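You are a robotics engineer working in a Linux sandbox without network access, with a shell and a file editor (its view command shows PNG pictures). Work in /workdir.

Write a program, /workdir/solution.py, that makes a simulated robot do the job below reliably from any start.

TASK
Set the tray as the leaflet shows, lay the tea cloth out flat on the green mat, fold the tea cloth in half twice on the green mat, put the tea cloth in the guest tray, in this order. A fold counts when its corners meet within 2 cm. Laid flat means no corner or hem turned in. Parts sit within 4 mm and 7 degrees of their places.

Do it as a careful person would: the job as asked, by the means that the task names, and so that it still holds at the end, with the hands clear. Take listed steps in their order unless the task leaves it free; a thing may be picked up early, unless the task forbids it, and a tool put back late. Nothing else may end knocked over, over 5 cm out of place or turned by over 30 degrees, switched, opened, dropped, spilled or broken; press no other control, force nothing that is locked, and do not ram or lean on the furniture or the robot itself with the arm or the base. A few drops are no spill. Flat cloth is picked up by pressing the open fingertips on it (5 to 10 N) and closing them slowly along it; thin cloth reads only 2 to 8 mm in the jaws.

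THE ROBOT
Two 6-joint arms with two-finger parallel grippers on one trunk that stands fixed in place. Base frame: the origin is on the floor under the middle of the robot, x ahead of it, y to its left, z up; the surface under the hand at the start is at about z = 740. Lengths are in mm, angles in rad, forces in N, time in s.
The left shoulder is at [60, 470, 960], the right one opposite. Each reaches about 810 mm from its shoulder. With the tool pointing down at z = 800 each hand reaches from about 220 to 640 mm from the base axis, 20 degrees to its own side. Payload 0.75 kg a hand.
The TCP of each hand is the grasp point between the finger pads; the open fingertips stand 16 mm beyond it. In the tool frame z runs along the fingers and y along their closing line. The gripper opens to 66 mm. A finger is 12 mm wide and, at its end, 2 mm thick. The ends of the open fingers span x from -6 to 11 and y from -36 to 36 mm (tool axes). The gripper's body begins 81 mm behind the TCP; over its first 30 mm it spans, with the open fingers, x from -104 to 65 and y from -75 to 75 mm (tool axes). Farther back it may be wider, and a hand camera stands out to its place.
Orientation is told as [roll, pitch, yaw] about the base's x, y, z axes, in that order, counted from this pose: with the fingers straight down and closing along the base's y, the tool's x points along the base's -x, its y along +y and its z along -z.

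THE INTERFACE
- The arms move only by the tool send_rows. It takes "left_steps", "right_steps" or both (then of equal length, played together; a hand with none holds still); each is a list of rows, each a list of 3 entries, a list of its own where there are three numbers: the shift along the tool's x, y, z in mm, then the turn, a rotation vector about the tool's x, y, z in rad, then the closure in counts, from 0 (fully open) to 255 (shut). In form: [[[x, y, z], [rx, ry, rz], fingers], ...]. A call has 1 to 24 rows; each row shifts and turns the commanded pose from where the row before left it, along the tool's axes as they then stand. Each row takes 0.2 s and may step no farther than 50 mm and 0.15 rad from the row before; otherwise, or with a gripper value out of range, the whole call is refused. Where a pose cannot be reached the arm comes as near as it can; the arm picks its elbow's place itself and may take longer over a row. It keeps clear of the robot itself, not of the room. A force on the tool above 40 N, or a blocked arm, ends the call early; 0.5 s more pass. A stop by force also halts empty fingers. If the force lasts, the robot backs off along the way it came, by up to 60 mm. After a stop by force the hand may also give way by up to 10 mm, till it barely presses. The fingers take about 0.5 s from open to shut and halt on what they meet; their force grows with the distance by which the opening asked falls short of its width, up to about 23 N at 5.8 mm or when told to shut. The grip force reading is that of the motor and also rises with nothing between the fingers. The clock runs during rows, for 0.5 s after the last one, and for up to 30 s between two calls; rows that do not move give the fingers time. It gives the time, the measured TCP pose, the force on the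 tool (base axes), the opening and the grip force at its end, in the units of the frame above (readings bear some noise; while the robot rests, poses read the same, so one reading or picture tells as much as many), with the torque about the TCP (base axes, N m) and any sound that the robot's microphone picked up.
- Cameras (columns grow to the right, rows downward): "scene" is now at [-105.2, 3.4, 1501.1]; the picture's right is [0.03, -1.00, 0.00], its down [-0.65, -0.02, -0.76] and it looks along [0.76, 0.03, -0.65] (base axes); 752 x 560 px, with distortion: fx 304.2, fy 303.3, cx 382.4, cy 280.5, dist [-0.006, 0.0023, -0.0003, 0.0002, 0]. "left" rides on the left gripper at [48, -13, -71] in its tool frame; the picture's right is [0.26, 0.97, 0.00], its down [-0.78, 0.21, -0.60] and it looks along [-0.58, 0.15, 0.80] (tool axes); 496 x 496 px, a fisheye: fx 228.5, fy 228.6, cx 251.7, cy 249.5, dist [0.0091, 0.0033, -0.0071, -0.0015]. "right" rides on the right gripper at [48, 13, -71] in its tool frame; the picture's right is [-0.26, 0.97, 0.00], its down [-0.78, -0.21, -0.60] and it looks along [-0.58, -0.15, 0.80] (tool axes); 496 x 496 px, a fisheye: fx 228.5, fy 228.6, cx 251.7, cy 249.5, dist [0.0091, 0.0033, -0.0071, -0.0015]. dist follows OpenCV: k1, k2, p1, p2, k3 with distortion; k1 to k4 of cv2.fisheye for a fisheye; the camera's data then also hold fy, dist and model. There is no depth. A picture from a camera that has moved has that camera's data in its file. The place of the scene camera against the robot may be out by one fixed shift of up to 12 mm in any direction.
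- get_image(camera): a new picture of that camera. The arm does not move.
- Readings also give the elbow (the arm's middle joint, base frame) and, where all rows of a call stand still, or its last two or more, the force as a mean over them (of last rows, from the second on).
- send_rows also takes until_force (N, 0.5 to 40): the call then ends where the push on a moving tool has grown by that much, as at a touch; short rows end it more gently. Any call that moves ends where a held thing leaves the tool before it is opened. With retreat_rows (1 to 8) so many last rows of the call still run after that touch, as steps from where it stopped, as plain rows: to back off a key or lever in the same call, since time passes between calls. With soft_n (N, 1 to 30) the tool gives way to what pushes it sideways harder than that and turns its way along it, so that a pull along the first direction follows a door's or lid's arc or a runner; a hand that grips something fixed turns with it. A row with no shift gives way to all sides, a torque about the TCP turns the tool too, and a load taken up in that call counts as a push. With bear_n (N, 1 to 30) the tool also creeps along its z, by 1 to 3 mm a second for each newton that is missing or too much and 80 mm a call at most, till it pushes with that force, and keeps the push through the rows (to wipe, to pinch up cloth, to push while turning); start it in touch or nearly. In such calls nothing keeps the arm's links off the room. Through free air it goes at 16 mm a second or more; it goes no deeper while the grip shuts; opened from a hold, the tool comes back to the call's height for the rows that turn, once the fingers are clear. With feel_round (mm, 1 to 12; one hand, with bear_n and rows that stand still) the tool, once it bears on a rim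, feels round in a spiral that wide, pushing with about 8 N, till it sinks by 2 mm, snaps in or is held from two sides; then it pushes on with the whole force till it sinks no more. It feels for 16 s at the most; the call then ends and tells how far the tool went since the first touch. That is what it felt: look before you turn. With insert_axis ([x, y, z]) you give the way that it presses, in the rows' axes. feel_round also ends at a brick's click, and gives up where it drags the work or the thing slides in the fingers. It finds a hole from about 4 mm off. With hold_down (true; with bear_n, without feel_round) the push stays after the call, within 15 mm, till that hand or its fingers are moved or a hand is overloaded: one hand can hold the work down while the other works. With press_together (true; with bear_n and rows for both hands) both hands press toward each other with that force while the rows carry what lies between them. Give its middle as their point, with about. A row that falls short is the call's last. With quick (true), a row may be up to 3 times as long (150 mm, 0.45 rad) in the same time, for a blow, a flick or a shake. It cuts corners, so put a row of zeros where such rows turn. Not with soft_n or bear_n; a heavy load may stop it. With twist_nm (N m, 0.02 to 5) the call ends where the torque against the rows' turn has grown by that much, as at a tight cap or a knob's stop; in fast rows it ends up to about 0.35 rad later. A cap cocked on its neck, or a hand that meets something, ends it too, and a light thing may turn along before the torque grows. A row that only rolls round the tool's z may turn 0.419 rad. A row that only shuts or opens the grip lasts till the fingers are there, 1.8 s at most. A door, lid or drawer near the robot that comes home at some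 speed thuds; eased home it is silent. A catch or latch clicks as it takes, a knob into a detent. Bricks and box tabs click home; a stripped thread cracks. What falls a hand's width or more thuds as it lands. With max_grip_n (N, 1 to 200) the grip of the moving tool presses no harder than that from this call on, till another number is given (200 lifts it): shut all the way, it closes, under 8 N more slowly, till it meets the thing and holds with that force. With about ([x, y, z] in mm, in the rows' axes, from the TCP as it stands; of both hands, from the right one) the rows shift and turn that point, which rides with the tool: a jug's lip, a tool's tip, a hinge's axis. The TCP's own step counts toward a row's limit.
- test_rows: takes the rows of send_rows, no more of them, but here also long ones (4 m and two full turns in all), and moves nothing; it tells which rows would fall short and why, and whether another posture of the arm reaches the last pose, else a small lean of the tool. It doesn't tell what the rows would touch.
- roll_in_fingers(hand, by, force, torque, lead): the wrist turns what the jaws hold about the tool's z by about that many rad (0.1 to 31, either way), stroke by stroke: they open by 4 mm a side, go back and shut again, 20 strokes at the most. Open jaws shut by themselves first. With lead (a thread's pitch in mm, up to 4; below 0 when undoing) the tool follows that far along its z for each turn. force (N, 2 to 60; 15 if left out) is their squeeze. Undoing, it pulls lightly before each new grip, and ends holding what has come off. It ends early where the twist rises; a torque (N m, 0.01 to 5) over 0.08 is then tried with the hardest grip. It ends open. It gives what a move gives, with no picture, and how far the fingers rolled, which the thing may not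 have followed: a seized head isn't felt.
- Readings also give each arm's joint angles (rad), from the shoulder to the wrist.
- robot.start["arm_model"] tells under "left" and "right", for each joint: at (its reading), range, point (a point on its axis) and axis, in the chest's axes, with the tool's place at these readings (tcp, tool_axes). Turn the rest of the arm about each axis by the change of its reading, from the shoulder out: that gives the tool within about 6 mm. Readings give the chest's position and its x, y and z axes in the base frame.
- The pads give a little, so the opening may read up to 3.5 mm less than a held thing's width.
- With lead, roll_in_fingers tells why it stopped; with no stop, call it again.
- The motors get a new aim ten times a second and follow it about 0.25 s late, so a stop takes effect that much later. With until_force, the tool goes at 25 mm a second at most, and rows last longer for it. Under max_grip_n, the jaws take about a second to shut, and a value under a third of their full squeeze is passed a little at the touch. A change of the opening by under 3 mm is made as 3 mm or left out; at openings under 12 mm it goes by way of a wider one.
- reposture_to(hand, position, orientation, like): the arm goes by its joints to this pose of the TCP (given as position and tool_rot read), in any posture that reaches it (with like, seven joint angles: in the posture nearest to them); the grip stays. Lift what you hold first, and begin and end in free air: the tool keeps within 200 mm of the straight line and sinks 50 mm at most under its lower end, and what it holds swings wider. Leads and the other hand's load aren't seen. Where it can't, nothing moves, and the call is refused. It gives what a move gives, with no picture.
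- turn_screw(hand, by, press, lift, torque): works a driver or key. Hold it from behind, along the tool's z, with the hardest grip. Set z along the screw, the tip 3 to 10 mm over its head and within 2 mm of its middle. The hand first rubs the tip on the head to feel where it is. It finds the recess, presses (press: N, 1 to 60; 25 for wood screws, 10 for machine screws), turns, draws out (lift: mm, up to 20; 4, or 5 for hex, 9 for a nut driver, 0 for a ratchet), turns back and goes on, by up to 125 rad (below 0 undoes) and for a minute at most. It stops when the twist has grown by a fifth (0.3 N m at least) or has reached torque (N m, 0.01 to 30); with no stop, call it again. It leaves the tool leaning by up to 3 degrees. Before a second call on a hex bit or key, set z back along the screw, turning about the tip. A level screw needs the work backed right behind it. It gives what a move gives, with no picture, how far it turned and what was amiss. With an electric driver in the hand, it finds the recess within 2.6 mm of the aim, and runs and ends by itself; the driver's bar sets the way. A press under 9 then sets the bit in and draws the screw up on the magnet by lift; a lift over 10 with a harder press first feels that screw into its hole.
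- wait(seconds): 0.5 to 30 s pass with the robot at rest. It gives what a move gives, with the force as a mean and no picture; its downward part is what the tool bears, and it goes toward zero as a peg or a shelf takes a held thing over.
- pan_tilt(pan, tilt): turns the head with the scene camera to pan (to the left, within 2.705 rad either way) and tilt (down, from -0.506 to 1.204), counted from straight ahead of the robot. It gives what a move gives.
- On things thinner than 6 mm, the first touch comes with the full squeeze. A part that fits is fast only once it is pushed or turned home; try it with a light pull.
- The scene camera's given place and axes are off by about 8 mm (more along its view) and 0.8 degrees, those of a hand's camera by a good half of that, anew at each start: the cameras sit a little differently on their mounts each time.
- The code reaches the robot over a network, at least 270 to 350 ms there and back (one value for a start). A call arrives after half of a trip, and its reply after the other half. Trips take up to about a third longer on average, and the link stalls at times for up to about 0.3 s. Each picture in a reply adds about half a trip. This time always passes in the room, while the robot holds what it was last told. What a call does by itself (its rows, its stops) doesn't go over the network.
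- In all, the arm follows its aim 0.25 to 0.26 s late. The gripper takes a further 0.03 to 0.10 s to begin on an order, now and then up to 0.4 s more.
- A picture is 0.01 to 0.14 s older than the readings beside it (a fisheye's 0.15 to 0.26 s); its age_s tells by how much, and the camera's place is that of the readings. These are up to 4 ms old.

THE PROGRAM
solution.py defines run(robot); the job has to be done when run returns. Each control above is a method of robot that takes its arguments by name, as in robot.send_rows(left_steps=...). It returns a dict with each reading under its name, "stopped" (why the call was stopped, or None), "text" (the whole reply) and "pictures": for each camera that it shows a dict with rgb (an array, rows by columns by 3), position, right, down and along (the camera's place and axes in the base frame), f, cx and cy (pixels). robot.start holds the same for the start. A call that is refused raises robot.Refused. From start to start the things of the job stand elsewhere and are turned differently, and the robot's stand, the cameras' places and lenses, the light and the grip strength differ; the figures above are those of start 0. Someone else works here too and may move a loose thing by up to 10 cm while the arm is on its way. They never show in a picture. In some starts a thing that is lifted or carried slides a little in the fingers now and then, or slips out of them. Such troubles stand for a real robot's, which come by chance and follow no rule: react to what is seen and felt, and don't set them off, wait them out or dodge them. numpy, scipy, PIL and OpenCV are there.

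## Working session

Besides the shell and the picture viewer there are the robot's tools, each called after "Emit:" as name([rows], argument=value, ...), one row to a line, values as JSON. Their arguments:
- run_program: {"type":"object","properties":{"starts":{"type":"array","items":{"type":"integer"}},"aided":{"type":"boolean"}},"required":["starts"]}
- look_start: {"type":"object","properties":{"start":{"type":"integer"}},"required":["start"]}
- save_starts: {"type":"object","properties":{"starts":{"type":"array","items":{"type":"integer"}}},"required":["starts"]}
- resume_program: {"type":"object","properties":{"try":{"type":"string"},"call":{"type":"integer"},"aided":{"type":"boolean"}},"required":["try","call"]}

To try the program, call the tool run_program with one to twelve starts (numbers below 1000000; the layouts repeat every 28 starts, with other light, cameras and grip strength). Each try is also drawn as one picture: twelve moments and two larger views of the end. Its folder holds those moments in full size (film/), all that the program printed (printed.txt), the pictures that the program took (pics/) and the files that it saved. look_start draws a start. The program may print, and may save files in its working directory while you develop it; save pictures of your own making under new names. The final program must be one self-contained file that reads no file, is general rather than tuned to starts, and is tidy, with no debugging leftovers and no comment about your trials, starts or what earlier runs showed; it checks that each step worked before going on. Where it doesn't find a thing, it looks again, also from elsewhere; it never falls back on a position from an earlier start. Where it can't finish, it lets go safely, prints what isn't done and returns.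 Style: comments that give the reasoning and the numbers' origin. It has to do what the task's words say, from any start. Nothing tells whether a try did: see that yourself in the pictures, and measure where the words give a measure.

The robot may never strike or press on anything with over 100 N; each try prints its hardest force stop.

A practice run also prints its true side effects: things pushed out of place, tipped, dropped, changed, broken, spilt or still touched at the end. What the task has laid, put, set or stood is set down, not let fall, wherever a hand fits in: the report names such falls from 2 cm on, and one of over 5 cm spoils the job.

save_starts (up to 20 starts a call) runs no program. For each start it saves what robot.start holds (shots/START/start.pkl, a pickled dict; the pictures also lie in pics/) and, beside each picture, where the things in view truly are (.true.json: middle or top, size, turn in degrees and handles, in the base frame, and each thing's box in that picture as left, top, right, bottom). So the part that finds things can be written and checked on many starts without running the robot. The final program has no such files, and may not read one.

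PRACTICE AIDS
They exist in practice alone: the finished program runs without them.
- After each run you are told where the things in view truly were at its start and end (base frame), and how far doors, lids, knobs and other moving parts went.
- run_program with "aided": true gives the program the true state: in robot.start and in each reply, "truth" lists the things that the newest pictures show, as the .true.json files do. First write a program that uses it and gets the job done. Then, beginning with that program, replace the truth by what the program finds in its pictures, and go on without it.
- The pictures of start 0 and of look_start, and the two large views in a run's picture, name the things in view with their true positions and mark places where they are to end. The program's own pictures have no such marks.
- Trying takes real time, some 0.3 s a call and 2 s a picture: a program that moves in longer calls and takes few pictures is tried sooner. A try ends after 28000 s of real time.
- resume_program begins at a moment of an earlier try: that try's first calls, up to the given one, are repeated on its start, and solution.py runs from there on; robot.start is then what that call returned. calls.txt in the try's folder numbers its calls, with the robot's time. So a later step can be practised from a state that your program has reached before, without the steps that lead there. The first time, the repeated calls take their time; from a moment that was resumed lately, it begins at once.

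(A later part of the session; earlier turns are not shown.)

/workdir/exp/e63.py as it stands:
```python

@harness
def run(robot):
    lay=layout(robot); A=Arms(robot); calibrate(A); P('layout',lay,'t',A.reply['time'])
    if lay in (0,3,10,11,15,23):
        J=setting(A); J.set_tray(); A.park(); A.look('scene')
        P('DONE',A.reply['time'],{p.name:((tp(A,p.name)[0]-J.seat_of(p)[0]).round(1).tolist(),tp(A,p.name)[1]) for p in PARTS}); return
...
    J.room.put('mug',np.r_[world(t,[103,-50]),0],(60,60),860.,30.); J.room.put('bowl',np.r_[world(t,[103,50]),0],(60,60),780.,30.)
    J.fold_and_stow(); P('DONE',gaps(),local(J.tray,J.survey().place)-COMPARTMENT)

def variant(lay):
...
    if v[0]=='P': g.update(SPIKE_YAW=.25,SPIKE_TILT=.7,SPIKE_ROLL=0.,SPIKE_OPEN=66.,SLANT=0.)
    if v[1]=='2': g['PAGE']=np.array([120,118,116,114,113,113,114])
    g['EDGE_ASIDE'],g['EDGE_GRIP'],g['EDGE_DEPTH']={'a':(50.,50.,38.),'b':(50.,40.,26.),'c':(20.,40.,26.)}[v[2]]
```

```bash
cd /workdir; cat src/10_geometry.py src/20_pictures.py src/30_calibration.py
```

```text
import re
from contextlib import suppress
from itertools import product

import cv2
import numpy as np
from scipy.optimize import least_squares
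from scipy.spatial.transform import Rotation

HANDS = ("left", "right")
SIDE = {"left": 1.0, "right": -1.0}
UP = np.array([0.0, 0.0, 1.0])
TABLE = 740.0                       # top of the table and of the mat


class Trouble(Exception):
    """A step could not be done; the text says which."""


class Crowded(Trouble):
    def __init__(self):
        super().__init__("the hands would touch each other")


# ---------------------------------------------------------------- geometry

def unit(v):
    v = np.asarray(v, float)
    return v / (np.linalg.norm(v, axis=-1, keepdims=True) + 1e-12)


def norm(v):
    return np.linalg.norm(v, axis=-1)


def at(xy, z):
    """The point(s) xy at height z."""
    xy = np.asarray(xy, float)[..., :2]
    return np.concatenate([xy, np.broadcast_to(np.asarray(z, float), xy.shape[:-1])[..., None]], -1)


def heading(angle):
    return np.stack([np.cos(angle), np.sin(angle)], -1)


def bearing(v):
    return np.arctan2(v[..., 1], v[..., 0])


def wrap(angle, period=2 * np.pi):
    return (angle + period / 2) % period - period / 2


def turn(vector):
    return cv2.Rodrigues(np.asarray(vector, float))[0]


def turn_of(matrix):
    return Rotation.from_matrix(matrix).as_rotvec()


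def about_z(a):
    c, s = np.cos(a), np.sin(a)
    return np.array([[c, -s, 0], [s, c, 0], [0, 0, 1.0]])


def about_y(a):
    c, s = np.cos(a), np.sin(a)
    return np.array([[c, 0, s], [0, 1.0, 0], [-s, 0, c]])


def tool_axes(yaw, tilt=0.0, toward=None):
    """Tool axes: fingers down, the hand camera looking along yaw, then the fingers
    swung by tilt toward the bearing `toward` (yaw itself if left out)."""
    toward = yaw if toward is None else toward
    swing = turn(tilt * np.array([np.sin(toward), -np.cos(toward), 0.0]))
    return swing @ about_z(yaw) @ np.diag([-1.0, 1.0, -1.0])


def yaw_of(axes):
    return bearing(axes[:, 1]) - np.pi / 2


def left_of(v):
    return np.stack([-v[..., 1], v[..., 0]], -1)


def rectangle(place, size):
    """Corners, counter-clockwise from the near right, of a rectangle at (x, y, yaw)."""
    signs = np.array([[-1, -1], [1, -1], [1, 1], [-1, 1]]) * np.asarray(size) / 2
    return place[:2] + signs @ about_z(place[2])[:2, :2].T


def local(place, points):
    """Points in the axes of a thing at (x, y, yaw)."""
    return (np.asarray(points, float)[..., :2] - place[:2]) @ about_z(place[2])[:2, :2]


def world(place, points):
    return np.asarray(points, float) @ about_z(place[2])[:2, :2].T + place[:2]


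# -------------------------------------------------------------- kinematics
# Lengths are those of robot.start["arm_model"] with all joints at zero. The
# reading's third joint is fixed and left out; the left arm's roll joints count
# the other way round.

SHOULDER = {"left": np.array([60.0, 470.0, 960.0]), "right": np.array([60.0, -470.0, 960.0])}
JOINT_SIGN = {"left": np.array([-1.0, 1, 1, -1, 1, -1]), "right": np.ones(6)}
UPPER_ARM = np.array([59.6, 0.0, 300.0])
FOREARM = 300.0
HAND = 199.7
# The joints' ranges less a margin; the elbow and the wrist also stay clear of straight.
JOINT_LOW = np.array([-2.9, -1.7, 0.47, -2.9, 0.2, -2.9])
JOINT_HIGH = np.array([2.9, 1.17, 3.0, 2.9, 2.1, 2.9])


def forward(hand, q):
    """TCP, tool axes, elbow and wrist at joint angles q."""
    upper = about_z(q[0]) @ about_y(q[1])
    fore = upper @ about_y(q[2])
    axes = fore @ about_z(q[3]) @ about_y(q[4]) @ about_z(q[5])
    elbow = SHOULDER[hand] + upper @ UPPER_ARM
    wrist = elbow + FOREARM * fore[:, 2]
    return wrist + HAND * axes[:, 2], axes, elbow, wrist


def inverse(hand, position, axes):
    """Elbow-up joint angles for a pose, or None beyond the arm's length."""
    w = position - HAND * axes[:, 2] - SHOULDER[hand]
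    a, kink = norm(UPPER_ARM), np.arctan2(UPPER_ARM[0], UPPER_ARM[2])
    cosine = (w @ w - a * a - FOREARM ** 2) / (2 * a * FOREARM)
    if abs(cosine) > 1:
        return None
    bend = np.arccos(cosine)
    q0 = np.arctan2(w[1], w[0])
    q1 = (np.arctan2(norm(w[:2]), w[2]) - kink
          - np.arctan2(FOREARM * np.sin(bend), a + FOREARM * cosine))
    q2 = bend + kink
    m = (about_z(q0) @ about_y(q1 + q2)).T @ axes
    return np.array([q0, q1, q2, np.arctan2(m[1, 2], m[0, 2]),
                     np.arccos(np.clip(m[2, 2], -1, 1)), np.arctan2(m[2, 1], -m[2, 0])])


def camera_mount(hand):
    """Nominal place and axes (right, down, along) of a hand camera in its tool frame."""
    s = SIDE[hand]
    along = unit([-0.5767, 0.1528 * s, 0.8025])
    right = np.array([0.256 * s, 0.9667, 0.0])
    right = unit(right - along * (right @ along))
    return np.array([48.0, -12.7 * s, -70.7]), np.stack([right, np.cross(along, right), along], 1)


MOUNT = {hand: camera_mount(hand) for hand in HANDS}


# ---------------------------------------------------------------- pictures

def sample(image, pixels):
    """Image values at any array of (column, row) positions; zero outside."""
    pixels = np.asarray(pixels, np.float32)
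    flat = pixels.reshape(-1, 2)
    padded = np.concatenate([flat, np.zeros((-len(flat) % 500 or 500, 2), np.float32)]).reshape(-1, 500, 2)
    values = cv2.remap(image, padded[..., 0], padded[..., 1], cv2.INTER_LINEAR)
    return values.reshape(-1, *image.shape[2:])[:len(flat)].reshape(*pixels.shape[:-1], *image.shape[2:])


class View:
    """A picture with its lens. position and axes begin as the robot gives them and
    are then replaced by the calibrated ones."""

    def __init__(self, name, shot):
        self.name = name
        self.image = cv2.GaussianBlur(np.asarray(shot["rgb"], np.float32), (0, 0), 0.7)
        self.position = self.given_position = np.array(shot["position"], float)
        axes = np.stack([shot["right"], shot["down"], shot["along"]], 1)
        self.axes = self.given_axes = turn(turn_of(axes))
        self.centre = np.array([shot["cx"], shot["cy"]])
        self.focal = np.array([shot["f"], shot.get("fy", shot["f"])])
        self.fisheye = shot.get("model") == "fisheye"
        self.k = np.array(shot.get("dist", np.zeros(5)), float)
        if name in HANDS:
            shift, mount = MOUNT[name]
            tool = self.axes @ mount.T
            self.joints = inverse(name, self.position - tool @ shift, tool)

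    def _stretch(self, t):
        """Radial factor of the lens at angle (fisheye) or tangent t."""
        k, t2 = self.k, t * t
        if self.fisheye:
            return 1 + t2 * (k[0] + t2 * (k[1] + t2 * (k[2] + t2 * k[3])))
        return 1 + t2 * (k[0] + t2 * (k[1] + t2 * k[4]))

    def project(self, points):
        p = (np.asarray(points, float) - self.position) @ self.axes
        r = norm(p[..., :2]) + 1e-9
        t = np.minimum(np.arctan2(r, p[..., 2]), 1.4)
        t = t if self.fisheye else np.minimum(np.tan(t), 2.5)
        return self.centre + self.focal * p[..., :2] * (t * self._stretch(t) / r)[..., None]

    def rays(self, pixels):
        """Unit rays through pixels, in the camera's axes."""
        p = (np.asarray(pixels, float) - self.centre) / self.focal
        r = norm(p) + 1e-9
        t = r
        for _ in range(5):
            t = r / self._stretch(t)
        t = t if self.fisheye else np.arctan(t)
        return at(p * (np.sin(t) / r)[..., None], np.cos(t))

    def on_plane(self, pixels, z):
        rays = self.rays(pixels) @ self.axes.T
        return self.position + rays * ((z - self.position[2]) / np.minimum(rays[..., 2], -1e-3))[..., None]

    def colours(self, points):
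        return sample(self.image, self.project(points))


class Plan:
    """A view redrawn from straight above on the level plane z; rows run along x."""

    def __init__(self, view, centre, size, z, scale):
        self.scale = scale
        self.origin = np.asarray(centre, float)[:2] - np.asarray(size) / 2
        rows, columns = (np.broadcast_to(size, 2) / scale).astype(int)
        self.grid = self.origin + scale * np.moveaxis(np.mgrid[:rows, :columns], 0, -1)
        self.image = view.colours(at(self.grid, z))

    def blobs(self, mask, least_area):
        """Outlines (mm) of the mask's patches of at least that many mm2, largest first."""
        found = cv2.findContours(mask.astype(np.uint8), cv2.RETR_EXTERNAL, cv2.CHAIN_APPROX_NONE)[0]
        found = [c for c in found if cv2.contourArea(c) * self.scale ** 2 >= least_area]
        found.sort(key=cv2.contourArea, reverse=True)
        return [self.origin + self.scale * c[:, 0, ::-1] for c in found]


def area(outline):
    return cv2.contourArea(np.asarray(outline, np.float32))


def opened(mask, size):
    kernel = cv2.getStructuringElement(cv2.MORPH_ELLIPSE, (size, size))
    return cv2.morphologyEx(mask.astype(np.uint8), cv2.MORPH_OPEN, kernel) > 0


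def closed(mask, size):
    kernel = cv2.getStructuringElement(cv2.MORPH_ELLIPSE, (size, size))
    return cv2.morphologyEx(mask.astype(np.uint8), cv2.MORPH_CLOSE, kernel) > 0


# Surfaces are told apart by a = log(G/R) and b = log(B/G), which shadows and exposure
# leave alone. Their usual (a, b): mat (0.17, -0.40), table (-0.11, -0.30), wood (-0.40,
# -0.70), cloth (0.15, 0.30). The limits lie between these and allow for colour casts.

MAT_COLOUR = np.array([89.0, 106.0, 70.0])      # each camera's gains make the mat look so
TABLE_COLOUR = np.array([184.0, 165.0, 122.0])


def chroma(image):
    logs = np.log(image + 3.0)
    return logs[..., 1] - logs[..., 0], logs[..., 2] - logs[..., 1]


def is_mat(image):
    a, b = chroma(image)
    return (a > 0.06) & (a < 0.3) & (b < -0.22) & (image[..., 1] > 30)


def is_table(image):
    a, b = chroma(image)
    return (a < -0.02) & (a > -0.21) & (b < -0.15) & (b > -0.46) & (image[..., 0] > 70)


def is_wood(image):
    a, b = chroma(image)
    return (a < -0.24) & (b < -0.42) & (image[..., 0] > 45)


def is_blue(image):
    return (chroma(image)[1] > 0.06) & (image[..., 2] > image[..., 0] + 7)


def is_pale(image, limit=-0.25):
    """Less yellow than table, mat and wood: paper, china, the cloth's stripes and sheen."""
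    return (chroma(image)[1] > limit) & (image.max(-1) > 45)


def is_bamboo(image):
    a, b = chroma(image)
    return (a < -0.1) & (a > -0.6) & (b < -0.52) & (image[..., 0] > 45)


def is_finger(image):
    return image.max(-1) < 42


def is_lit(image):
    return image.max(-1) > 60


def border(image, inside, outside, gap=4):
    """Sub-pixel points where one kind of surface gives way to another, with outward normals."""
    found = cv2.findContours(opened(inside(image), 3).astype(np.uint8), cv2.RETR_LIST, cv2.CHAIN_APPROX_NONE)[0]
    found = [c[:, 0].astype(float) for c in found if len(c) > 60]
    if not found:
        return np.zeros((0, 2)), np.zeros((0, 2))
    points = np.concatenate([c[::2] for c in found])
    along = np.concatenate([(np.roll(c, -4, 0) - np.roll(c, 4, 0))[::2] for c in found])
    normals = unit(along[:, ::-1] * [-1, 1])
    steps = np.arange(-gap, gap + 1.01, 0.5)
    cuts = sample(image, points[:, None] + steps[:, None] * normals[:, None])
    clean = inside(cuts[:, :2]).all(1) & outside(cuts[:, -2:]).all(1)
    points, normals, cuts = points[clean], normals[clean], cuts[clean]
    change = cuts[:, -1] - cuts[:, 0]
    share = np.einsum("nsk,nk->ns", cuts - cuts[:, :1], change) / (change ** 2).sum(1)[:, None]
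    offsets = steps[-1] - 0.5 * (np.clip(share, 0, 1).sum(1) - 0.5)
    return points + offsets[:, None] * normals, normals


# ------------------------------------------------------------- calibration
# The readings are off by degrees, but in a steady way: each joint has an offset, each
# arm's foot and each camera a small shift. These are fitted at the start, together with
# the places of mat and tray, so that the edges of mat, tray and fingertips fall where
# the pictures show them. All later work is done in the frame that results.

MAT_SIZE = np.array([380.0, 400.0])
TRAY_SIZE = np.array([300.0, 206.0])
TRAY_TOP = TABLE + 16.0
TRAY_FLOOR = TABLE + 6.0
COMPARTMENT = np.array([-47.0, 0.0])    # the middle of the cloth's place, in the tray's axes
COMPARTMENT_SIZE = 190.0
# A fingertip's outline in the tool frame, with y counted outward from its pad: the
# tip's two corners, a point up its back and one up its pad. Triangulated from hand
# pictures at several openings; the finger on the camera's side comes first.
FINGERTIP = np.array([
    [[8.43, 0.48, 17.97], [-1.24, 0.02, 16.33], [13.38, 12.06, -7.6], [-12.37, 3.21, -11.6]],
    [[8.45, 0.11, 16.77], [-1.44, -0.07, 16.35], [12.49, 14.37, -7.6], [-11.76, 2.85, -11.6]]])
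TIP = np.array([3.5, 0.0, 16.5])    # the middle between the fingertips

# What is fitted, and how far (mm, rad) it is expected to lie from the given value.
ARM_SPREAD = np.r_[0.02, 0.02, 0.02, 0.05, 0.05, 0.06,     # joint offsets
                   5, 5, 4, 0.005, 0.005,                  # the foot's shift and lean
                   4, 4, 4, 0.005, 0.005, 0.005]           # the camera on its mount
SPREAD = {"left": ARM_SPREAD, "right": ARM_SPREAD, "scene": np.r_[9, 9, 9, 0.01, 0.01, 0.01],
          "mat": np.r_[40, 40, 0.1], "tray": np.r_[40, 40, 0.1]}
# The surfaces that meet at each kind of edge, and over how many pixels.
BORDERS = {"mat": (is_mat, is_table, 4), "tray": (is_wood, is_table, 4), "fingers": (is_finger, is_lit, 3)}


class Calibration:
    def __init__(self, mat, tray):
        self.guess = {name: np.zeros(len(spread)) for name, spread in SPREAD.items()}
        self.guess.update(mat=np.array(mat, float), tray=np.array(tray, float))
        self.value = {name: guess.copy() for name, guess in self.guess.items()}
        self.sightings = []
        self.gain = {}

    def tool(self, hand, q):
        """True TCP and tool axes at read joint angles."""
        x = self.value[hand]
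        position, axes = forward(hand, q + x[:6])[:2]
        lean = turn([x[9], x[10], 0])
        return SHOULDER[hand] + x[6:9] + lean @ (position - SHOULDER[hand]), lean @ axes

    def joints(self, hand, position, axes):
        """The joint readings at which the tool truly has this pose; None if out of reach."""
        x = self.value[hand]
        back = turn([x[9], x[10], 0]).T
        q = inverse(hand, SHOULDER[hand] + back @ (position - SHOULDER[hand] - x[6:9]), back @ axes)
        if q is None or (q - x[:6] < JOINT_LOW).any() or (q - x[:6] > JOINT_HIGH).any():
            return None
        return q - x[:6]

    def mount(self, hand):
        x = self.value[hand]
        return MOUNT[hand][0] + x[11:14], turn(x[14:17]) @ MOUNT[hand][1]

    def place(self, view):
        """Give a view its true position and axes."""
        if view.name in HANDS:
            view.tcp, view.tool = self.tool(view.name, view.joints)
            shift, axes = self.mount(view.name)
            view.position, view.axes = view.tcp + view.tool @ shift, view.tool @ axes
        else:
            x = self.value["scene"]
            view.position, view.axes = view.given_position + x[:3], turn(x[3:]) @ view.given_axes
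        return view

    def _edges(self, kind, view):
        """The model's edges as (from, to), each with its surface on the left as seen."""
        if kind == "fingers":
            lines = []
            for s in (1.0, -1.0):
                near, far, back, pad = (FINGERTIP[int(s == SIDE[view.name])] + [0, view.opening / 2, 0]) * [1, s, 1]
                lines += [np.array(line)[::int(s)] for line in ((back, near), (near, far), (far, pad))]
            return view.tcp + np.array(lines) @ view.tool.T
        corners = rectangle(self.value[kind], MAT_SIZE if kind == "mat" else TRAY_SIZE)
        lines = at(np.stack([corners, np.roll(corners, -1, 0)], 1), TABLE)
        if kind == "mat":
            return lines[[0, 2, 3]]     # the leaflet may stand on the far edge
        facing = np.cross(lines[:, 1] - lines[:, 0], view.position - lines[:, 0])[:, 2] < 0
        lines[~facing, :, 2] = TRAY_TOP
        return lines

    def balance(self, views):
        """Take one camera's colour cast and exposure from the middle of the mat."""
        points = at(world(self.value["mat"], np.mgrid[-130:130:10, -130:130:10].reshape(2, -1).T), TABLE)
        colours = np.concatenate([view.colours(points) for view in views])
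        green = (colours[:, 1] > 50) & (colours[:, 1] > 0.85 * colours.max(1))
        if green.sum() > 100:
            gain = self.gain[views[0].name] = np.float32(MAT_COLOUR / np.median(colours[green], 0))
            for view in views:
                view.image *= gain

    def add(self, view, kinds):
        for kind in kinds:
            pixels, normals = border(view.image, *BORDERS[kind])
            rays = view.rays(pixels)
            self.sightings.append((view, kind, rays, unit(view.rays(pixels + normals) - rays)))

    def _match(self, sighting, gate):
        """The border points within gate (rad) of a model edge that runs their way, and which."""
        view, kind, rays, normals = sighting
        lines = self._edges(kind, self.place(view)) - view.position
        planes = unit(np.cross(lines[:, 0], lines[:, 1]))
        seen = rays @ view.axes.T
        across = np.cross(planes[None], seen[:, None])
        span = lines[:, 1] - lines[:, 0]
        share = -(across * lines[:, 0]).sum(-1) / ((across * span).sum(-1) + 1e-12)
        ahead = ((lines[:, 0] + share[..., None] * span) * seen[:, None]).sum(-1) > 0
        margin = 0.12 if kind == "fingers" else 0.04
        fits = ahead & (abs(share - 0.5) < 0.5 - margin) & (normals @ view.axes.T @ planes.T > 0.85)
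        miss = np.where(fits, abs(seen @ planes.T), np.inf)
        good = miss.min(1) < gate
        return view, kind, rays[good], miss.argmin(1)[good]

    def _misses(self, match):
        view, kind, rays, which = match
        lines = self._edges(kind, self.place(view)) - view.position
        return (rays @ view.axes.T * unit(np.cross(lines[:, 0], lines[:, 1]))[which]).sum(1)

    def solve(self, spreads=SPREAD, gates=(0.2, 0.12, 0.06, 0.03, 0.015, 0.008, 0.006, 0.006)):
        """Gauss-Newton with a gate that narrows. Uses up the sightings, and returns the number
        of points that fit, by camera and kind."""
        first = dict(zip(spreads, np.cumsum([0] + [len(s) for s in spreads.values()])))
        spread = np.concatenate(list(spreads.values()))
        for gate in gates:
            # Other wood lies near the tray, so it is matched only once the mat has been.
            matches = [self._match(s, gate) for s in self.sightings if s[1] != "tray" or gate < 0.1]
            matches = [m for m in matches if len(m[3]) > 5]
            for _ in range(2):
                normal = np.eye(len(spread))
                slope = np.concatenate([self.value[n] - self.guess[n] for n in spreads]) / spread
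                for match in matches:
                    miss = self._misses(match)
                    jacobian = np.zeros((len(miss), len(spread)))
                    for name in (match[0].name, match[1]):
                        for i, step in enumerate(spreads.get(name, ())):
                            self.value[name][i] += 1e-3 * step
                            jacobian[:, first[name] + i] = (self._misses(match) - miss) / 1e-3
                            self.value[name][i] -= 1e-3 * step
                    # Points along one edge share their errors: an edge counts as 10 points at most.
                    counts = np.bincount(match[3])[match[3]]
                    weight = np.minimum(1, 10 / counts) / ((gate / 3) ** 2 + miss ** 2)
                    normal += jacobian.T @ (weight[:, None] * jacobian)
                    slope += jacobian.T @ (weight * miss)
                change = -np.linalg.solve(normal, slope) * spread
                for name in spreads:
                    self.value[name] += change[first[name]:first[name] + len(spreads[name])]
        fitted, self.sightings = {}, []
        for view, kind, rays, _ in matches:
            fitted[view.name, kind] = fitted.get((view.name, kind), 0) + len(rays)
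        return fitted

    def follow_tray(self, view):
        """Fit the tray's place anew from one picture: it is loose, and its recesses leave little play."""
        tray = self.value["tray"]
        if view.name == "scene":
            rough = find_mat_and_tray(view)[1]      # good to 15 mm
            if rough is None or norm(rectangle(rough, TRAY_SIZE) - rectangle(tray, TRAY_SIZE)).max() < 22:
                return
            tray[:] = rough
        self.guess["tray"] = tray.copy()
        self.add(view, ["tray"])
        self.solve({"tray": np.r_[8, 8, 0.02]}, (0.06, 0.03, 0.015, 0.008))


def box_of(outline):
    """Place (x, y, yaw within 45 degrees) and size of the smallest rectangle round an outline."""
    centre, size, angle = cv2.minAreaRect(np.asarray(outline, np.float32))
    yaw = wrap(np.radians(angle), np.pi / 2)
    swapped = abs(wrap(np.radians(angle) - yaw, np.pi)) > 1
    return np.r_[centre, yaw], np.array(size[::-1] if swapped else size)


def find_mat_and_tray(scene):
    """Rough places of mat and tray in a scene picture; None for what is not there."""
    plan = Plan(scene, (500, 0), (700, 1500), TABLE, 3.0)
    # The brighter half of what lies ahead is the table's top, which tells the colour cast.
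    ahead = plan.image[(abs(plan.grid - [470, -30]) < [180, 520]).all(-1)]
    plan.image *= TABLE_COLOUR / np.median(ahead[ahead.sum(1) >= np.median(ahead.sum(1))] + 1, 0)
    mat = tray = None
    for outline in plan.blobs(opened(is_mat(plan.image), 5), 0.5 * MAT_SIZE.prod())[:1]:
        mat, size = box_of(outline)
        mat[:2] = world(mat, (MAT_SIZE - size) / 2)     # measured from the near right corner
    least = 0.25
    for outline in plan.blobs(opened(is_wood(plan.image), 5), 0.6 * TRAY_SIZE.prod()):
        place, size = box_of(outline)
        if size[1] > size[0]:
            place[2], size = wrap(place[2] + np.pi / 2, np.pi), size[::-1]
        misfit = abs(np.log(size / TRAY_SIZE)).max()
        if misfit < least:
            tray, least = place, misfit
    return mat, tray
```

```bash
cd /workdir; cat b.sh; cat e62.py; cat e63.py; cat devhead.py; cat t65.py; cat t66.py; cat t62.py; cat dry.py
```

```text
#!/bin/bash
# b.sh eNN 'PARAMS' snaps...
e=$1; p=$2; shift 2; cat exp/common2.py exp/$e.py > /tmp/e.py; ./go.sh /tmp/e.py "$p" "$@" 2>&1 | tail -3; python3 -m pyflakes solution.py 2>/dev/null | grep -i undefined

# ---- dev harness
import pickle as _pk, sys as _sys, time as _time, traceback as _tb, base64 as _b64
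np.set_printoptions(precision=1,suppress=True,linewidth=220)
LOG=[]; _OUT=[]
def P(*a):
    _OUT.append('[%d] '%(len(LOG)-1+OFFSET[0])+' '.join(('%.2f'%x if isinstance(x,float) else str(x)) for x in a))
OFFSET=[0]
class Rec:
    def __init__(s,robot): s._r=robot; s.start=robot.start; s.Refused=robot.Refused; LOG.append(('start',None,robot.start))
    def __getattr__(s,n):
        def f(**k):
            r=getattr(s._r,n)(**k); LOG.append((n,k,r))
            if r.get('stopped'): P('STOP',r['stopped'][:110])
            for l in r['text'].split('\n'):
                if 'reach' in l or 'sound' in l or 'short' in l: P('TEXT',l[:160])
            return r
        return f
def truth(name,arms=None):
    for n,k,r in LOG[::-1]:
        for t in r.get('truth') or []:
            if t['name']==name: return t
def tomine(arms,p):
    m=np.array(truth('green mat')['top'],float); p=np.array(p,float)
    return at(world(arms.calibration.value['mat'],p[...,:2]-m[:2]),p[...,2])
SNAP={}
def snap(arms,**extra):
    d={k:v for k,v in arms.__dict__.items() if k not in('robot','reply','calibration')}
    SNAP[len(LOG)-1+OFFSET[0]]=_pk.dumps((d,arms.calibration.value,dict(extra,gain=arms.calibration.gain))); P('SNAP')
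def restore(robot,blob):
    d,v,extra=_pk.loads(_b64.b64decode(blob)); a=Arms.__new__(Arms); a.__dict__.update(d); a.robot=robot
    a.calibration=Calibration(v['mat'],v['tray']); a.calibration.value=v; a.calibration.gain=extra.get('gain',{}); return a,extra
def harness(f):
    def go(robot):
        t=_time.time()
        try: f(Rec(robot))
        except Exception: P(_tb.format_exc())
        finally:
            P('real',_time.time()-t); open('out.txt','w').write('\n'.join(_OUT)+'\n'); _pk.dump(LOG,open('log.pkl','wb')); _pk.dump(SNAP,open('snap.pkl','wb'))
    return go
def cl(A,tag=''):
    A.look('scene'); t=truth('tea cloth'); P('CLOTH',tag,np.array(t['own_corners']).astype(int).tolist(),t['lies_open'],t['top_z'],{k:v for k,v in t.items() if k not in('name','centre','corners','top_z','own_corners','lies_open')}); return tomine(A,t['own_corners'])
def err(A,h,pose,tag=''): p,R=A.pose(h); P(tag,h,'err',p-pose[0],np.degrees(turn_of(R@pose[1].T)),'F',A.force[h],'w',A.opening[h],A.reply[h+'_grasp_force'],A.reply['time'])

def resume(robot):
    "the snapshot whose left joints are those of robot.start"
    st=robot.start
    if 'left_position' not in st: st=robot.wait(seconds=0.5); OFFSET[1:]=[1]
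    a=Arms.__new__(Arms); a.q={}; a.opening={}; a.force={}; a._read(st)
    k=min(BLOBS,key=lambda k:abs(np.array(BLOBS[k][1])-a.q['left']).max()); OFFSET[0]=BLOBS[k][0]; P('RESUME',k)
    A,extra=restore(robot,BLOBS[k][2]); A._read(st); return A,extra
def sides_of(c): c=np.array(c,float)[:,:2]; return norm(c-np.roll(c,-1,0)).round().astype(int).tolist()
def gaps():
    c=np.array(truth('tea cloth')['own_corners'],float); d=[norm(c[i,:2]-c[j,:2]) for i,j in ((0,1),(3,2),(0,3),(1,2),(0,2),(1,3))]
    return np.round(d).astype(int).tolist()
def traced(name):
    def f(self,*a,**k):
        P('>',name,*[x for x in a if isinstance(x,(bool,str,Trouble,np.bool_))],*[{h:c.tip.round().tolist() for h,c in x.items()} for x in a if isinstance(x,dict) and isinstance(list(x.values())[0],Corner)])
        self.last=name; return getattr(Cloth,name)(self,*a,**k)
    return f
class Dev(Cloth):
    last='in'; stop=False
    def survey(J):
        s=Cloth.survey(J); t=truth('tea cloth'); LOG[-1][1]['survey']=J.last[:6]; c=s.square()
        P('SURVEY',J.last,'t',int(J.arms.reply['time']),'area %.2f'%(s.area/9e4),'lack %.1f'%J.lack_of(s,c) if c else 'box %d %d'%tuple(s.size),t['lies_open'],t['top_z'],np.array(t['own_corners']).astype(int).tolist(),gaps()); snap(J.arms,things=J.room.things)
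        if J.arms.reply['time']>globals().get('LIMIT',1e9): raise TimeoutError
        return s
    def bear_down(J,poses,force):
        r=Cloth.bear_down(J,poses,force); A=J.arms
        if J.last[:6] in('first_','second','into_t','out_of'):
            P('press',*[(h[0],'x %.1f y %.1f z %.1f roll %.1f tilt %.0f F %.0f up %.0f'%(*((A.pose(h)[0]-p)@R)[:2],(A.pose(h)[0]-p)[2],np.degrees(A.pose(h)[1][2,1]),np.degrees(np.arccos(-R[2,2])),A.force[h][2],r[h])) for h,(p,R) in poses.items()])
        return r
    def pinch(J,poses,opening,*a,**k):
        if J.last[:6]=='first_':
            C=tomine(J.arms,truth('tea cloth')['own_corners']); P('aim off',[round(float((C[np.argsort(norm(C-p))[:2]].mean(0)-p)@R[:,1]),1) for p,R in poses.values()])
        r=Cloth.pinch(J,poses,opening,*a,**k); P('pinched',[J.arms.opening[h] for h in poses],truth('tea cloth')['own_corners']); return r
    def strip(J,shape):
        J.measured=None; r=Cloth.strip(J,shape); P('strip',r,J.measured)
        if r is None and J.last in('stroke','first_fold','recover') and J.stop: raise TimeoutError
        return r
    def packet(J,shape,yaw):
        J.measured=None; r=Cloth.packet(J,shape,yaw); b=J.compartment(); P('packet',r,J.measured,'in tray',local(b,shape.outline).min(0),local(b,shape.outline).max(0))
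        for h in CLOSE:
            tip=truth('tea cloth')['own_corners'][0]; J.arms.move({h:J.arms.reaching(h,at(np.array(tip)+[-25,-25,0],830.),.8)},opening=66.); J.arms.grip([h],[66.]); J.arms.look(h); LOG[-1][1]['survey']='close'
        if r is None and STOP: raise TimeoutError
        return r
    def make_room(J,shape):
        w=J.free_width(); r=Cloth.make_room(J,shape)
        if r: P('> make_room',w,J.room.things['basket'][0]); J.last='room'
        return r
    def note(J,tag):
        st(J.arms,tag)
        if tag in PICS:
            for h in HANDS: J.arms.look(h); LOG[-1][1]['survey']=tag
    def see_foot(J,goal):
        r=Cloth.see_foot(J,goal); LOG[-1][1]['survey']='foot'; J.arms.look('scene'); C=tomine(J.arms,truth('tea cloth')['own_corners']); P('foot goal',goal,'seen',r,'%.2f'%r[2],'true',C.round().astype(int).tolist(),gaps()[:4]); return r
    def see_spike(J,place,near):
        r=Cloth.see_spike(J,place,near); C=tomine(J.arms,truth('tea cloth')['own_corners']); C=C[np.argsort(C[:,0])[:2]]
        P('spike seen',r,'plane',J.spiked[0],'rise %.1f'%J.spiked[1],'true-seen',*(C-r)); return r
    def stroke(J,lines):
        last=J.last; J.last='stroke'; r=Cloth.stroke(J,lines)
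        if r: P('> stroke',{h:(np.round(p[0]).tolist(),np.round(p[-1]-p[0]).tolist()) for h,p in lines.items()})
        return r
    def slip_off(J,hands):
        if J.last[:6]!='first_':
            st(J.arms,'down')
            for h in hands: J.arms.look(h); LOG[-1][1]['survey']='down'
        Cloth.slip_off(J,hands)
for n in ('recover','out_of_basket','draw_out','hang_and_lay','first_fold','second_fold','into_tray','slide_packet'): setattr(Dev,n,traced(n))
def job(A,extra={}):
    room=Room(); room.things.update({k:(p,2*(s+r) if OLD else s,t,r) for k,(p,s,t,r) in extra.get('things',{}).items()}); room.put('tray',A.calibration.value['tray'],TRAY_SIZE,TRAY_TOP); return Dev(A,room)
OLD=False; CLOSE=(); STOP=True; PICS=('under','shut')
print=P
def st(A,tag,pics=False):
    A.look('scene'); LOG[-1][1]['survey']=tag; t=truth('tea cloth'); c=tomine(A,t['own_corners']); ps=[A.pose(h)[0] for h in HANDS]
    P(tag,'tips',np.round(ps).astype(int).tolist(),'w',[A.opening[h] for h in HANDS],'C',c.round().astype(int).tolist(),gaps()[:4],t['top_z'])
    if pics: A.look('left'); A.look('right')
    return c
from tools import *
import dev
S=dev.ns(); np.set_printoptions(precision=1,suppress=True); bad=0; n=0; errs=[]; tc=[]
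for d in sorted(glob.glob('runs/1[01]*_start*/log.pkl')):
    if not any(x in d for x in('106_','110_','111_','103_')): continue
    L=pickle.load(open(d,'rb'))
    for n_,k,r in L[:6]:
        if n_=='get_image':
            v=S.View('scene',r['pictures']['scene']); t={x['name']:x for x in r['truth']}; m,tr=S.find_mat_and_tray(v); n+=1
            if m is None or tr is None: print('BAD',d); continue
            M=np.array(t['green mat']['top'][:2]); errs.append(np.r_[m[:2]-M,tr[:2]-M-[-5,-330]])
            c=S.Calibration(m,tr); c.balance([v]); tc.append(v.colours(np.array([[460.,M[1]-480,740]]))[0])
print(n,np.mean(errs,0),np.std(errs,0),np.abs(errs).max(0),np.mean(tc,0))
for d in sorted(glob.glob('shots/*/start.pkl')):
    v=S.View('scene',pickle.load(open(d,'rb'))['pictures']['scene']); m,tr=S.find_mat_and_tray(v); print(int(m is not None),int(tr is not None),end=' | ')
import dry
from dry import *
dry.f=1; dry.tray=2
ha=S.hands_apart; log=[]
def h(p):
    r=ha(p); log.append((r,p)); return r
S.hands_apart=h
for n,fl in ((9,(455,35,.1)),(9,(455,35,0)),(9,(455,35,-.1)),(1,(455,-70,.1)),(1,(455,-70,-.1)),(1,(485,-40,.1)),(2,(415,35,0.))):
    J=make(n); a=J.arms; a.closure=dict.fromkeys(S.HANDS,0); a.park()
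    flat=np.array(fl,float); see(flat,(300,292)); J.see_tips=lambda v,e,w:e; J.note=lambda t:(log.clear() if t=='lifted' else None)
    try: J.first_fold(fake(flat,(300,292)))
    except S.Trouble as t: print(t)
    print(n,fl,[int(r) for r,p in log[:45]])
from tools import *
ims=[]
for s,i in ((85,190),(88,149),(92,203),(98,153),(100,281),(97,155),(86,190)):
    V,c,S=views(f'111_start{s}/'); i=max(k for k in V if k<=i and V[k].name=='scene'); v=V[i]
    p=S.Plan(v,(430,-90),360,742,1.0); im=up(p.image,.8); n=im.shape[0]-1
    sh=S.Shape.seen(v,(450,-80),320.,least_area=3000)
    for q in sh.outline[::3]: r,cc=(q-p.origin); cv2.circle(im,(int(n-cc),int(n-r)),1,(255,255,0),-1)
    t=v.truth; C=np.array(t['tea cloth']['own_corners']); C[:,:2]=S.world(c.value['mat'],C[:,:2]-next(w.truth['green mat']['top'][:2] for w in V.values() if 'green mat' in w.truth))
    for q in C:
        w=v.on_plane(v.project(q),742); r,cc=(w[:2]-p.origin); cv2.circle(im,(int(n-cc),int(n-r)),4,(255,0,0),1)
    print(s,i,C.round().tolist()); cv2.putText(im,str(s),(5,20),0,.6,(255,255,0),2); ims.append(im)
sheet(ims,4,'a')
"dry run: fake robot that goes where it is told"
from t21 import *
import time, sys
BASKETS=eval(open('exp/common2.py').read().split('BASKETS=')[1].split('\n')[0])
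import json
def layout(n):
    f=glob.glob(f'shots/{n}/**/*scene.true.json',recursive=True)[0]; T=json.load(open(f)); T=T if isinstance(T,list) else T.get('things',T)
    return {t['name']:t for t in T}
def make(n,base=('085_start14/',113)):
    a,room=arms_at(*base); T=layout(n); m=np.array(T['green mat']['top'][:2],float)
    a.calibration.value=dict(a.calibration.value); a.calibration.value['mat']=np.r_[m,0.]; tr=np.r_[m+[-5,-330],0.]; a.calibration.value['tray']=tr
    room=S.Room(); room.put('tray',tr,S.TRAY_SIZE,S.TRAY_TOP)
    room.put('mug',np.r_[S.world(tr,[103,-50]),0],(60,60),860.,30.); room.put('bowl',np.r_[S.world(tr,[103,50]),0],(60,60),780.,30.)
    room.put('leaflet',(690+90,m[1],0),(180,432),1010.)
    if 'bamboo basket' in T:
        b=T['bamboo basket']; room.put('basket',np.r_[b['centre'][:2] if 'centre' in b else b['middle'][:2],np.radians(b.get('turn_deg',b.get('turn',-90))+90)],(185,205),770.,25.)
    a.calls=0; a.rows=0
    def send(aims,**o):
        a.calls+=1; a.rows+=len(list(aims.values())[0])
        for h,s in aims.items():
            a.aim[h],a.closure[h]=s[-1]; q=a.aim[h]; a.q[h]=q+S.sag(h,q); a.opening[h]=(4. if f is tray else 2.3) if a.closure[h]==255 else 66*(1-a.closure[h]/255); a.force[h]=np.array([0,0,8.])
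        return False
    a._send=send; a.look=lambda cam:type('V',(),dict(position=a.pose(cam)[0]+[-90,0,90] if cam!='scene' else None))
    return S.Cloth(a,room)
class Fake(S.Shape):
    def _judge(s,c): c.striped=0
def fake(place,size): return Fake(None,np.linspace(S.rectangle(place,size),np.roll(S.rectangle(place,size),-1,0),80,endpoint=False).transpose(1,0,2).reshape(-1,2),742.)
def see(place,size): S.Shape.seen=classmethod(lambda *x,**k:fake(place,size))
if __name__=='__main__':
  for kv in sys.argv[2:]: exec(kv,S.__dict__)
  for n in (eval(sys.argv[1]) if len(sys.argv)>1 else range(28)):
    J=make(n); a=J.arms; low,high=J.free_width(); o=[]; goal=J.strip_place()
    place=np.array([max(335.,J.mat[0]-165)+68,np.clip(45.0,*sorted([min(low+162,(low+high)/2),max(high-162,(low+high)/2)])),0.])
    def f1(): flat=np.r_[J.mat[0],(low+high)/2,0]; see(flat,(300,300)); lg=J.let_go; J.let_go=lambda h:(o.append([np.round(a.pose(k)[1][:2,2],2).tolist() for k in S.HANDS]),lg(h)); J.see_tips=lambda v,e,w:e; J.first_fold(fake(flat,(300,300))); f2()
    def f2():
        see(goal+[0,6,0],(138,300)); J.see_foot=lambda g:g+[12,-20,0]; so=J.slip_off
        J.slip_off=lambda h:(o.append([np.round(a.pose(k)[1][:2,2],2).tolist() for k in h]),so(h)); J.second_fold(goal); J.slip_off=so
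    def tray():
        pk=np.array([max(460.,J.mat[0]-25)-70,goal[1]-20,0.]); box=J.compartment(); g=np.r_[S.world(box,[max(S.local(box,pk[:2])[0],228),0]),box[2]]; J.slide_packet(pk,g); a.park(); see(g,(155,155)); a.park(); so=J.slip_off
        J.slip_off=lambda h:(o.append([np.round(a.pose(k)[1][:2,2],2).tolist() for k in h]),so(h)); J.into_tray(g); a.park(); J.slide_packet(box+[10,10,.1],box)
    for f in (f1,tray):
        try: a.closure=dict.fromkeys(S.HANDS,0); a.park(); f(); a.park()
        except S.Trouble as t:
            import traceback; o.append((str(t),[f.name+':%d'%f.lineno for f in traceback.extract_tb(t.__traceback__)[2:]])); J=make(n); a=J.arms
    print(n,J.mat[:2],int(high-low),goal[1],o,flush=True)cat: e62.py: No such file or directory
cat: e63.py: No such file or directory
```

```bash
cd /workdir; cat exp/e62.py; echo ------; cat exp/e63.py; echo -----; cat exp/common2.py | head -60; echo ----; cat go.sh; cat tools.py; cat t54.py
```

```text
@harness
def run(robot):
    lay=layout(robot); A=Arms(robot); calibrate(A); P('layout',lay,'t',A.reply['time'])
    if lay in (0,3,10,11,15,23):
        J=setting(A); J.set_tray(); A.park(); A.look('scene')
        P('DONE',A.reply['time'],{p.name:((tp(A,p.name)[0]-J.seat_of(p)[0]).round(1).tolist(),tp(A,p.name)[1]) for p in PARTS}); return
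    J=job(A); t=A.calibration.value['tray']
    J.room.put('mug',np.r_[world(t,[103,-50]),0],(60,60),860.,30.); J.room.put('bowl',np.r_[world(t,[103,50]),0],(60,60),780.,30.)
    J.fold_and_stow(); P('DONE',gaps(),local(J.tray,J.survey().place)-COMPARTMENT)
------

@harness
def run(robot):
    lay=layout(robot); A=Arms(robot); calibrate(A); P('layout',lay,'t',A.reply['time'])
    if lay in (0,3,10,11,15,23):
        J=setting(A); J.set_tray(); A.park(); A.look('scene')
        P('DONE',A.reply['time'],{p.name:((tp(A,p.name)[0]-J.seat_of(p)[0]).round(1).tolist(),tp(A,p.name)[1]) for p in PARTS}); return
    variant(lay); J=job(A); t=A.calibration.value['tray']
    J.room.put('mug',np.r_[world(t,[103,-50]),0],(60,60),860.,30.); J.room.put('bowl',np.r_[world(t,[103,50]),0],(60,60),780.,30.)
    J.fold_and_stow(); P('DONE',gaps(),local(J.tray,J.survey().place)-COMPARTMENT)

def variant(lay):
    g=globals(); v={1:'R1a',2:'R2b',4:'R2c',5:'P1a',6:'R1b',8:'P2b',9:'R2a',12:'P1b',13:'R1c',14:'P2a',16:'R2b',17:'P1c'}.get(lay,'R1a'); P('variant',v)
    if v[0]=='P': g.update(SPIKE_YAW=.25,SPIKE_TILT=.7,SPIKE_ROLL=0.,SPIKE_OPEN=66.,SLANT=0.)
    if v[1]=='2': g['PAGE']=np.array([120,118,116,114,113,113,114])
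    g['EDGE_ASIDE'],g['EDGE_GRIP'],g['EDGE_DEPTH']={'a':(50.,50.,38.),'b':(50.,40.,26.),'c':(20.,40.,26.)}[v[2]]
-----
def tc(A,tag,pics=()):
    A.look('scene'); LOG[-1][1]['survey']=tag; t=truth('tea cloth'); C=tomine(A,t['own_corners'])
    P(tag,[A.pose(h)[0].round().astype(int).tolist() for h in HANDS],[A.opening[h] for h in HANDS],C.round().astype(int).tolist(),gaps()[:4],t['top_z'])
    for h in pics: A.look(h)
    return C
def scoop_axes(yaw,tilt):
    "fingers swung toward yaw, closing in that plane; camera on the right of yaw... "
    return tool_axes(yaw-np.pi/2,tilt,yaw)
def scoop_pose(xy,z,yaw,tilt,w):
    R=scoop_axes(yaw,tilt); up=R[:,1]*np.sign(R[2,1]); return at(xy,z)+up*w/2,R
def tp(A,name):
    t=truth(name); c=tomine(A,t['centre']); c[2]=t['foot_top_z'][0]; return c,t['tilt'],t['foot_top_z'][1]
def ptraced(name):
    def f(self,*a,**k):
        P('>',name,'t',int(self.arms.reply['time']),*[x.name if isinstance(x,Part) else x for x in a if isinstance(x,(str,Part,Trouble))])
        if self.arms.reply['time']>globals().get('LIMIT',1e9): raise TimeoutError
        return getattr(Setting,name)(self,*a,**k)
    return f
_measure=Part.measure
def measure(part,view,spot,rise=1.0,lean=0.02):
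    r=_measure(part,view,spot,rise,lean); LOG[-1][1]['survey']=part.name; LOG[-1][1]['guess']=spot; LOG[-1][1]['mode']=(rise,lean); c,tilt,top=tp(ARMS[0],part.name); c[2]=(c[2]+top-part.height)/2
    P('measure',part.name,(rise,lean),'true',c,'tilt',tilt,'guess',spot-c,'seen',r and (r[0]-c,round(np.degrees(r[1]))),part.inliers)
    if FALLBACK and norm(c-spot)<20 and (r is None or (norm(r[0]-c)>(5 if rise>1 else 4) or lean>.1)): return c,np.radians(tilt)
    return r
FALLBACK=False
Part.measure=measure; ARMS=[]
class DevS(Setting):
    def survey(J,part):
        Setting.survey(J,part); P('survey',{p.name:((s-tp(J.arms,p.name)[0]).round().tolist(),tp(J.arms,p.name)[1]) for p,s in J.spots.items()}); snap(J.arms,things=J.room.things,spots={p.name:s for p,s in J.spots.items()},done=[p.name for p in J.done])
    def check_grip(J,hand,part):
        A=J.arms; A.look(hand); p,R=A.pose(hand); c,tilt,top=tp(A,part.name); P('grip',hand,A.opening[hand],'tilt %.2f'%np.arccos(-R[2,2]),'in hand',(c-p)@R,'part',c,tilt); Setting.check_grip(J,hand,part)
    def release(J,hand,part,spot):
        A=J.arms; A.look(hand); c,tilt,top=tp(A,part.name); P('release',hand,'F',A.force[hand],'off',c-spot,tilt,top); Setting.release(J,hand,part,spot)
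for n in ('recover','relay','seat','take','carry'): setattr(DevS,n,ptraced(n))
def setting(A,extra={}):
    ARMS[:]=[A]; room=Room(); room.put('tray',A.calibration.value['tray'],TRAY_SIZE,TRAY_TOP); room.things.update(extra.get('things',{})); J=DevS(A,room); byname={p.name:p for p in PARTS}
    J.spots={byname[n]:s for n,s in extra.get('spots',{}).items()}; J.done=[byname[n] for n in extra.get('done',[])]; return J
def layout(robot):
    c=[t for t in robot.start['truth'] if t['name']=='bamboo basket']
    return min(BASKETS,key=lambda k:norm(np.array(BASKETS[k])-c[0]['centre'][:2])) if c else 7
BASKETS={0:(418,321),1:(386,236),2:(368,294),3:(369,230),4:(385,255),5:(374,207),6:(383,272),8:(382,160),9:(378,328),10:(401,279),11:(394,220),12:(373,202),13:(379,234),14:(394,307),15:(348,253),16:(390,286),17:(387,272),18:(399,380),19:(368,185),20:(394,311),21:(380,235),22:(363,362),23:(356,79),24:(383,172),25:(348,158),26:(367,235),27:(422,222)}
----
#!/bin/bash
# go.sh exp.py 'PARAMS' snaps...
f=$1; p=$2; shift 2; (echo "$p"; cat $f) > /tmp/cur.py; python3 mk.py /tmp/cur.py "$@"
import numpy as np, cv2, pickle, glob, json
from PIL import Image
def load(run):
    return pickle.load(open(glob.glob(f'/workdir/runs/{run}log.pkl' if run[-1]=='/' else f'/workdir/runs/{run}*/log.pkl')[0],'rb'))
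def project(c,P):
    P=np.asarray(P,float)-c['position']
    x,y,z=P@c['right'],P@c['down'],P@c['along']; k=c['dist']
    if c['model']=='fisheye':
        r=np.hypot(x,y)+1e-9; t=np.arctan2(r,z); t2=t*t
        s=t*(1+t2*(k[0]+t2*(k[1]+t2*(k[2]+t2*k[3]))))/r; u,v=x*s,y*s
    else:
        a,b=x/z,y/z; r2=a*a+b*b; s=1+r2*(k[0]+r2*(k[1]+r2*k[4]))
        u=a*s+2*k[2]*a*b+k[3]*(r2+2*a*a); v=b*s+k[2]*(r2+2*b*b)+2*k[3]*a*b
    return np.stack([c['cx']+c['f']*u,c['cy']+c['fy']*v],-1)
def plane(c,o,ex,ey,w,h,interp=cv2.INTER_CUBIC):
    i,j=np.meshgrid(np.arange(w)-w/2,np.arange(h)-h/2)
    uv=project(c,np.array(o)+i[...,None]*np.array(ex)+j[...,None]*np.array(ey)).astype(np.float32)
    return cv2.remap(c['rgb'],uv[...,0],uv[...,1],interp)
def lookat(c,P,span=100,n=400):
    d=np.array(P)-c['position']; d/=np.linalg.norm(d); ex=np.cross(d,[0,0,1.]); ex/=np.linalg.norm(ex); ey=np.cross(d,ex)
    return plane(c,P,ex*span/n,ey*span/n,n,n)
def sheet(ims,cols,name):
    h=max(i.shape[0] for i in ims); w=max(i.shape[1] for i in ims); rows=-(-len(ims)//cols)
    W=np.zeros((rows*h,cols*w,3),np.uint8)
    for k,i in enumerate(ims):
        if i.ndim==2: i=np.dstack([i]*3)
        W[k//cols*h:k//cols*h+i.shape[0],k%cols*w:k%cols*w+i.shape[1]]=i
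    Image.fromarray(W).save('/workdir/v/'+name+'.png')
def pics(run,cams=None,first=0,cols=4,name='a',scale=1.0,gamma=1.0):
    L=load(run); ims=[]; idx=[]
    for i,(n,k,r) in enumerate(L):
        if i>=first and n=='get_image' and (cams is None or k['camera'] in cams):
            im=r['pictures'][k['camera']]['rgb']
            if k['camera']=='scene': im=im[32:528,128:624]
            im=(255*(im/255.)**gamma).astype(np.uint8)
            im=cv2.resize(im,None,fx=scale,fy=scale,interpolation=cv2.INTER_AREA); cv2.putText(im,str(i),(5,20),0,.6,(255,255,0),2); ims.append(im); idx.append(i)
    sheet(ims,cols,name); return idx
def views(run,S=None,call=None):
    "calibrated Views of a run: {index:View}, calibration"
    import dev
    S=S or dev.ns(); d=glob.glob(f'/workdir/runs/{run}'+'*'*(run[-1]!='/'))[0]; sn=pickle.load(open(d+'/snap.pkl','rb'))
    v=pickle.loads(sn[call or max(sn)])[1]; c=S.Calibration(v['mat'],v['tray']); c.value=v; out={}; op={'left':66,'right':66}
    for i,(n,k,r) in enumerate(load(run)):
        for h in op: op[h]=r.get(h+'_grip_width',op[h])
        if n=='get_image':
            w=S.View(k['camera'],r['pictures'][k['camera']]); w.opening=op.get(k['camera']); w.truth={t['name']:t for t in r.get('truth') or []}; out[i]=c.place(w)
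    gain=pickle.loads(sn[call or max(sn)])[2].get('gain')
    if gain:
        for w in out.values(): w.image*=gain[w.name]
    else:
        for n in ('scene','left','right'):
            vs=[w for w in out.values() if w.name==n]
            if vs: c.balance(vs)
    return out,c,S
def up(im,g=.8): return (255*(np.clip(im,0,255)/255.)**g).astype(np.uint8)[::-1,::-1].copy()
def plans(run,size=160,scale=.4,cols=4,z=742,first=0,marks=True,cams=('left','right')):
    V,c,S=views(run); L=load(run); ims=[]; C=None
    for i,v in V.items():
        t=v.truth
        if 'green mat' in t: m=t['green mat']['top'][:2]
        if i<first or 'centre' not in L[i][1]: continue
        sz=L[i][1].get('size',size); sc=scale*sz/size
        p=S.Plan(v,L[i][1]['centre'],sz,z,sc); im=up(p.image,.7); n=im.shape[0]-1
        if marks and 'tea cloth' in t:
            C=np.array(t['tea cloth']['own_corners']); C[:,:2]=S.world(c.value['mat'],C[:,:2]-m)
            for k,q in enumerate(C):
                w=v.on_plane(v.project(q),z); r,cc=(w[:2]-p.origin)/sc; cv2.circle(im,(int(n-cc),int(n-r)),4,[(255,0,0),(255,255,0),(0,255,255),(255,0,255)][k],1)
        cv2.putText(im,str(i),(5,20),0,.6,(255,255,0),2); ims.append(im)
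    sheet(ims,cols,'a')
def sides(run,cols=6,first=0,span=130,n=300):
    V,c,S=views(run); L=load(run); ims=[]
    for i,v in V.items():
        if i<first or 'point' not in L[i][1]: continue
        Pp=np.array(L[i][1]['point'],float); d=S.unit(Pp-v.position); ex=S.unit(np.cross(d,[0,0,1.])); ey=np.cross(d,ex)
        g=(np.mgrid[:n,:n]-n/2)*span/n
        im=up(v.colours(Pp+g[1][...,None]*ex+g[0][...,None]*ey),.6)[::-1,::-1].copy()
        cv2.putText(im,str(i)+' '+L[i][1].get('tag',''),(5,20),0,.5,(255,255,0),1); ims.append(im)
    sheet(ims,cols,'a')
def shot(s,S):
    "balanced scene View of a saved start, its truth, mat, tray"
    st=pickle.load(open(f'/workdir/shots/{s}/start.pkl','rb')); v=S.View('scene',st['pictures']['scene'])
    T=json.load(open(glob.glob(f'/workdir/shots/{s}/pics/*scene.true.json')[0])); T=T if isinstance(T,list) else T['things']
    t={x['name']:x for x in T}; m=np.r_[t['green mat']['top'][:2],0.]; c=S.Calibration(m,m-[5,330,0]); c.balance([v]); return v,t,c
import sys,glob,re,numpy as np
np.set_printoptions(precision=0,suppress=True,linewidth=250)
for d in sorted(glob.glob(f'runs/{sys.argv[1]}_start*'),key=lambda d:int(d.split('start')[1])):
    print(d[5:]); order=None
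    for l in open(d+'/out.txt'):
        m=re.match(r'\[(\d+)\] (\w+) (.*)',l)
        if not m: continue
        n,tag,t=m.groups()
        if tag in('laid','shut','down','tab','stowed','lifted'):
            C=np.array(eval(re.search(r' C (\[\[.*?\]\])',t)[1])); tips=np.array(eval(re.search(r'tips (\[\[.*?\]\])',t)[1])); w=re.search(r' w (\[.*?\])',t)[1]
        elif tag=='foot': C=np.array(eval(re.search(r'true (\[\[.*?\]\])',t)[1])); w=re.search(r'seen (\[.*?\])',t)[1]; tips=None
        elif tag=='SURVEY' and t.split()[0] in('second_fold','into_tray','slide_packet'): C=np.array(eval(re.search(r'(\[\[.*?\]\])',t)[1])); tag='S_'+t.split()[0][:6]; w=re.search(r'box \d+ \d+|$',t)[0]; tips=None
        else: continue
        if tag=='lifted': continue
        if tag=='laid':
            i=np.argsort(-C[:,0]); far=sorted(i[:2],key=lambda k:-C[k,2]); top=far[0]; 
            # near corner of the top layer is the neighbour of the far top corner
            nt=[k for k in i[2:] if (k-top)%2==1][0]; nb=[k for k in i[2:] if k!=nt][0]; order=[far[1],far[0],nt,nb]
        if order is None: continue
        c=C[order]
        if tag in('laid','shut','foot'): print('  %-9s'%tag,n,'far top-bot',c[1]-c[0],'near top-bot',c[2]-c[3],w, '' if tips is None or tag=='laid' else ('tip->',c[2]-tips[1],c[3]-tips[1]))
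        else: print('  %-9s'%tag,n,'rel bottom',*(c[1:,:2]-c[0,:2]),'z',c[:,2]-740,w,'' if tips is None or tag!='down' else ('tipR',tips[1]-c[0]))
```

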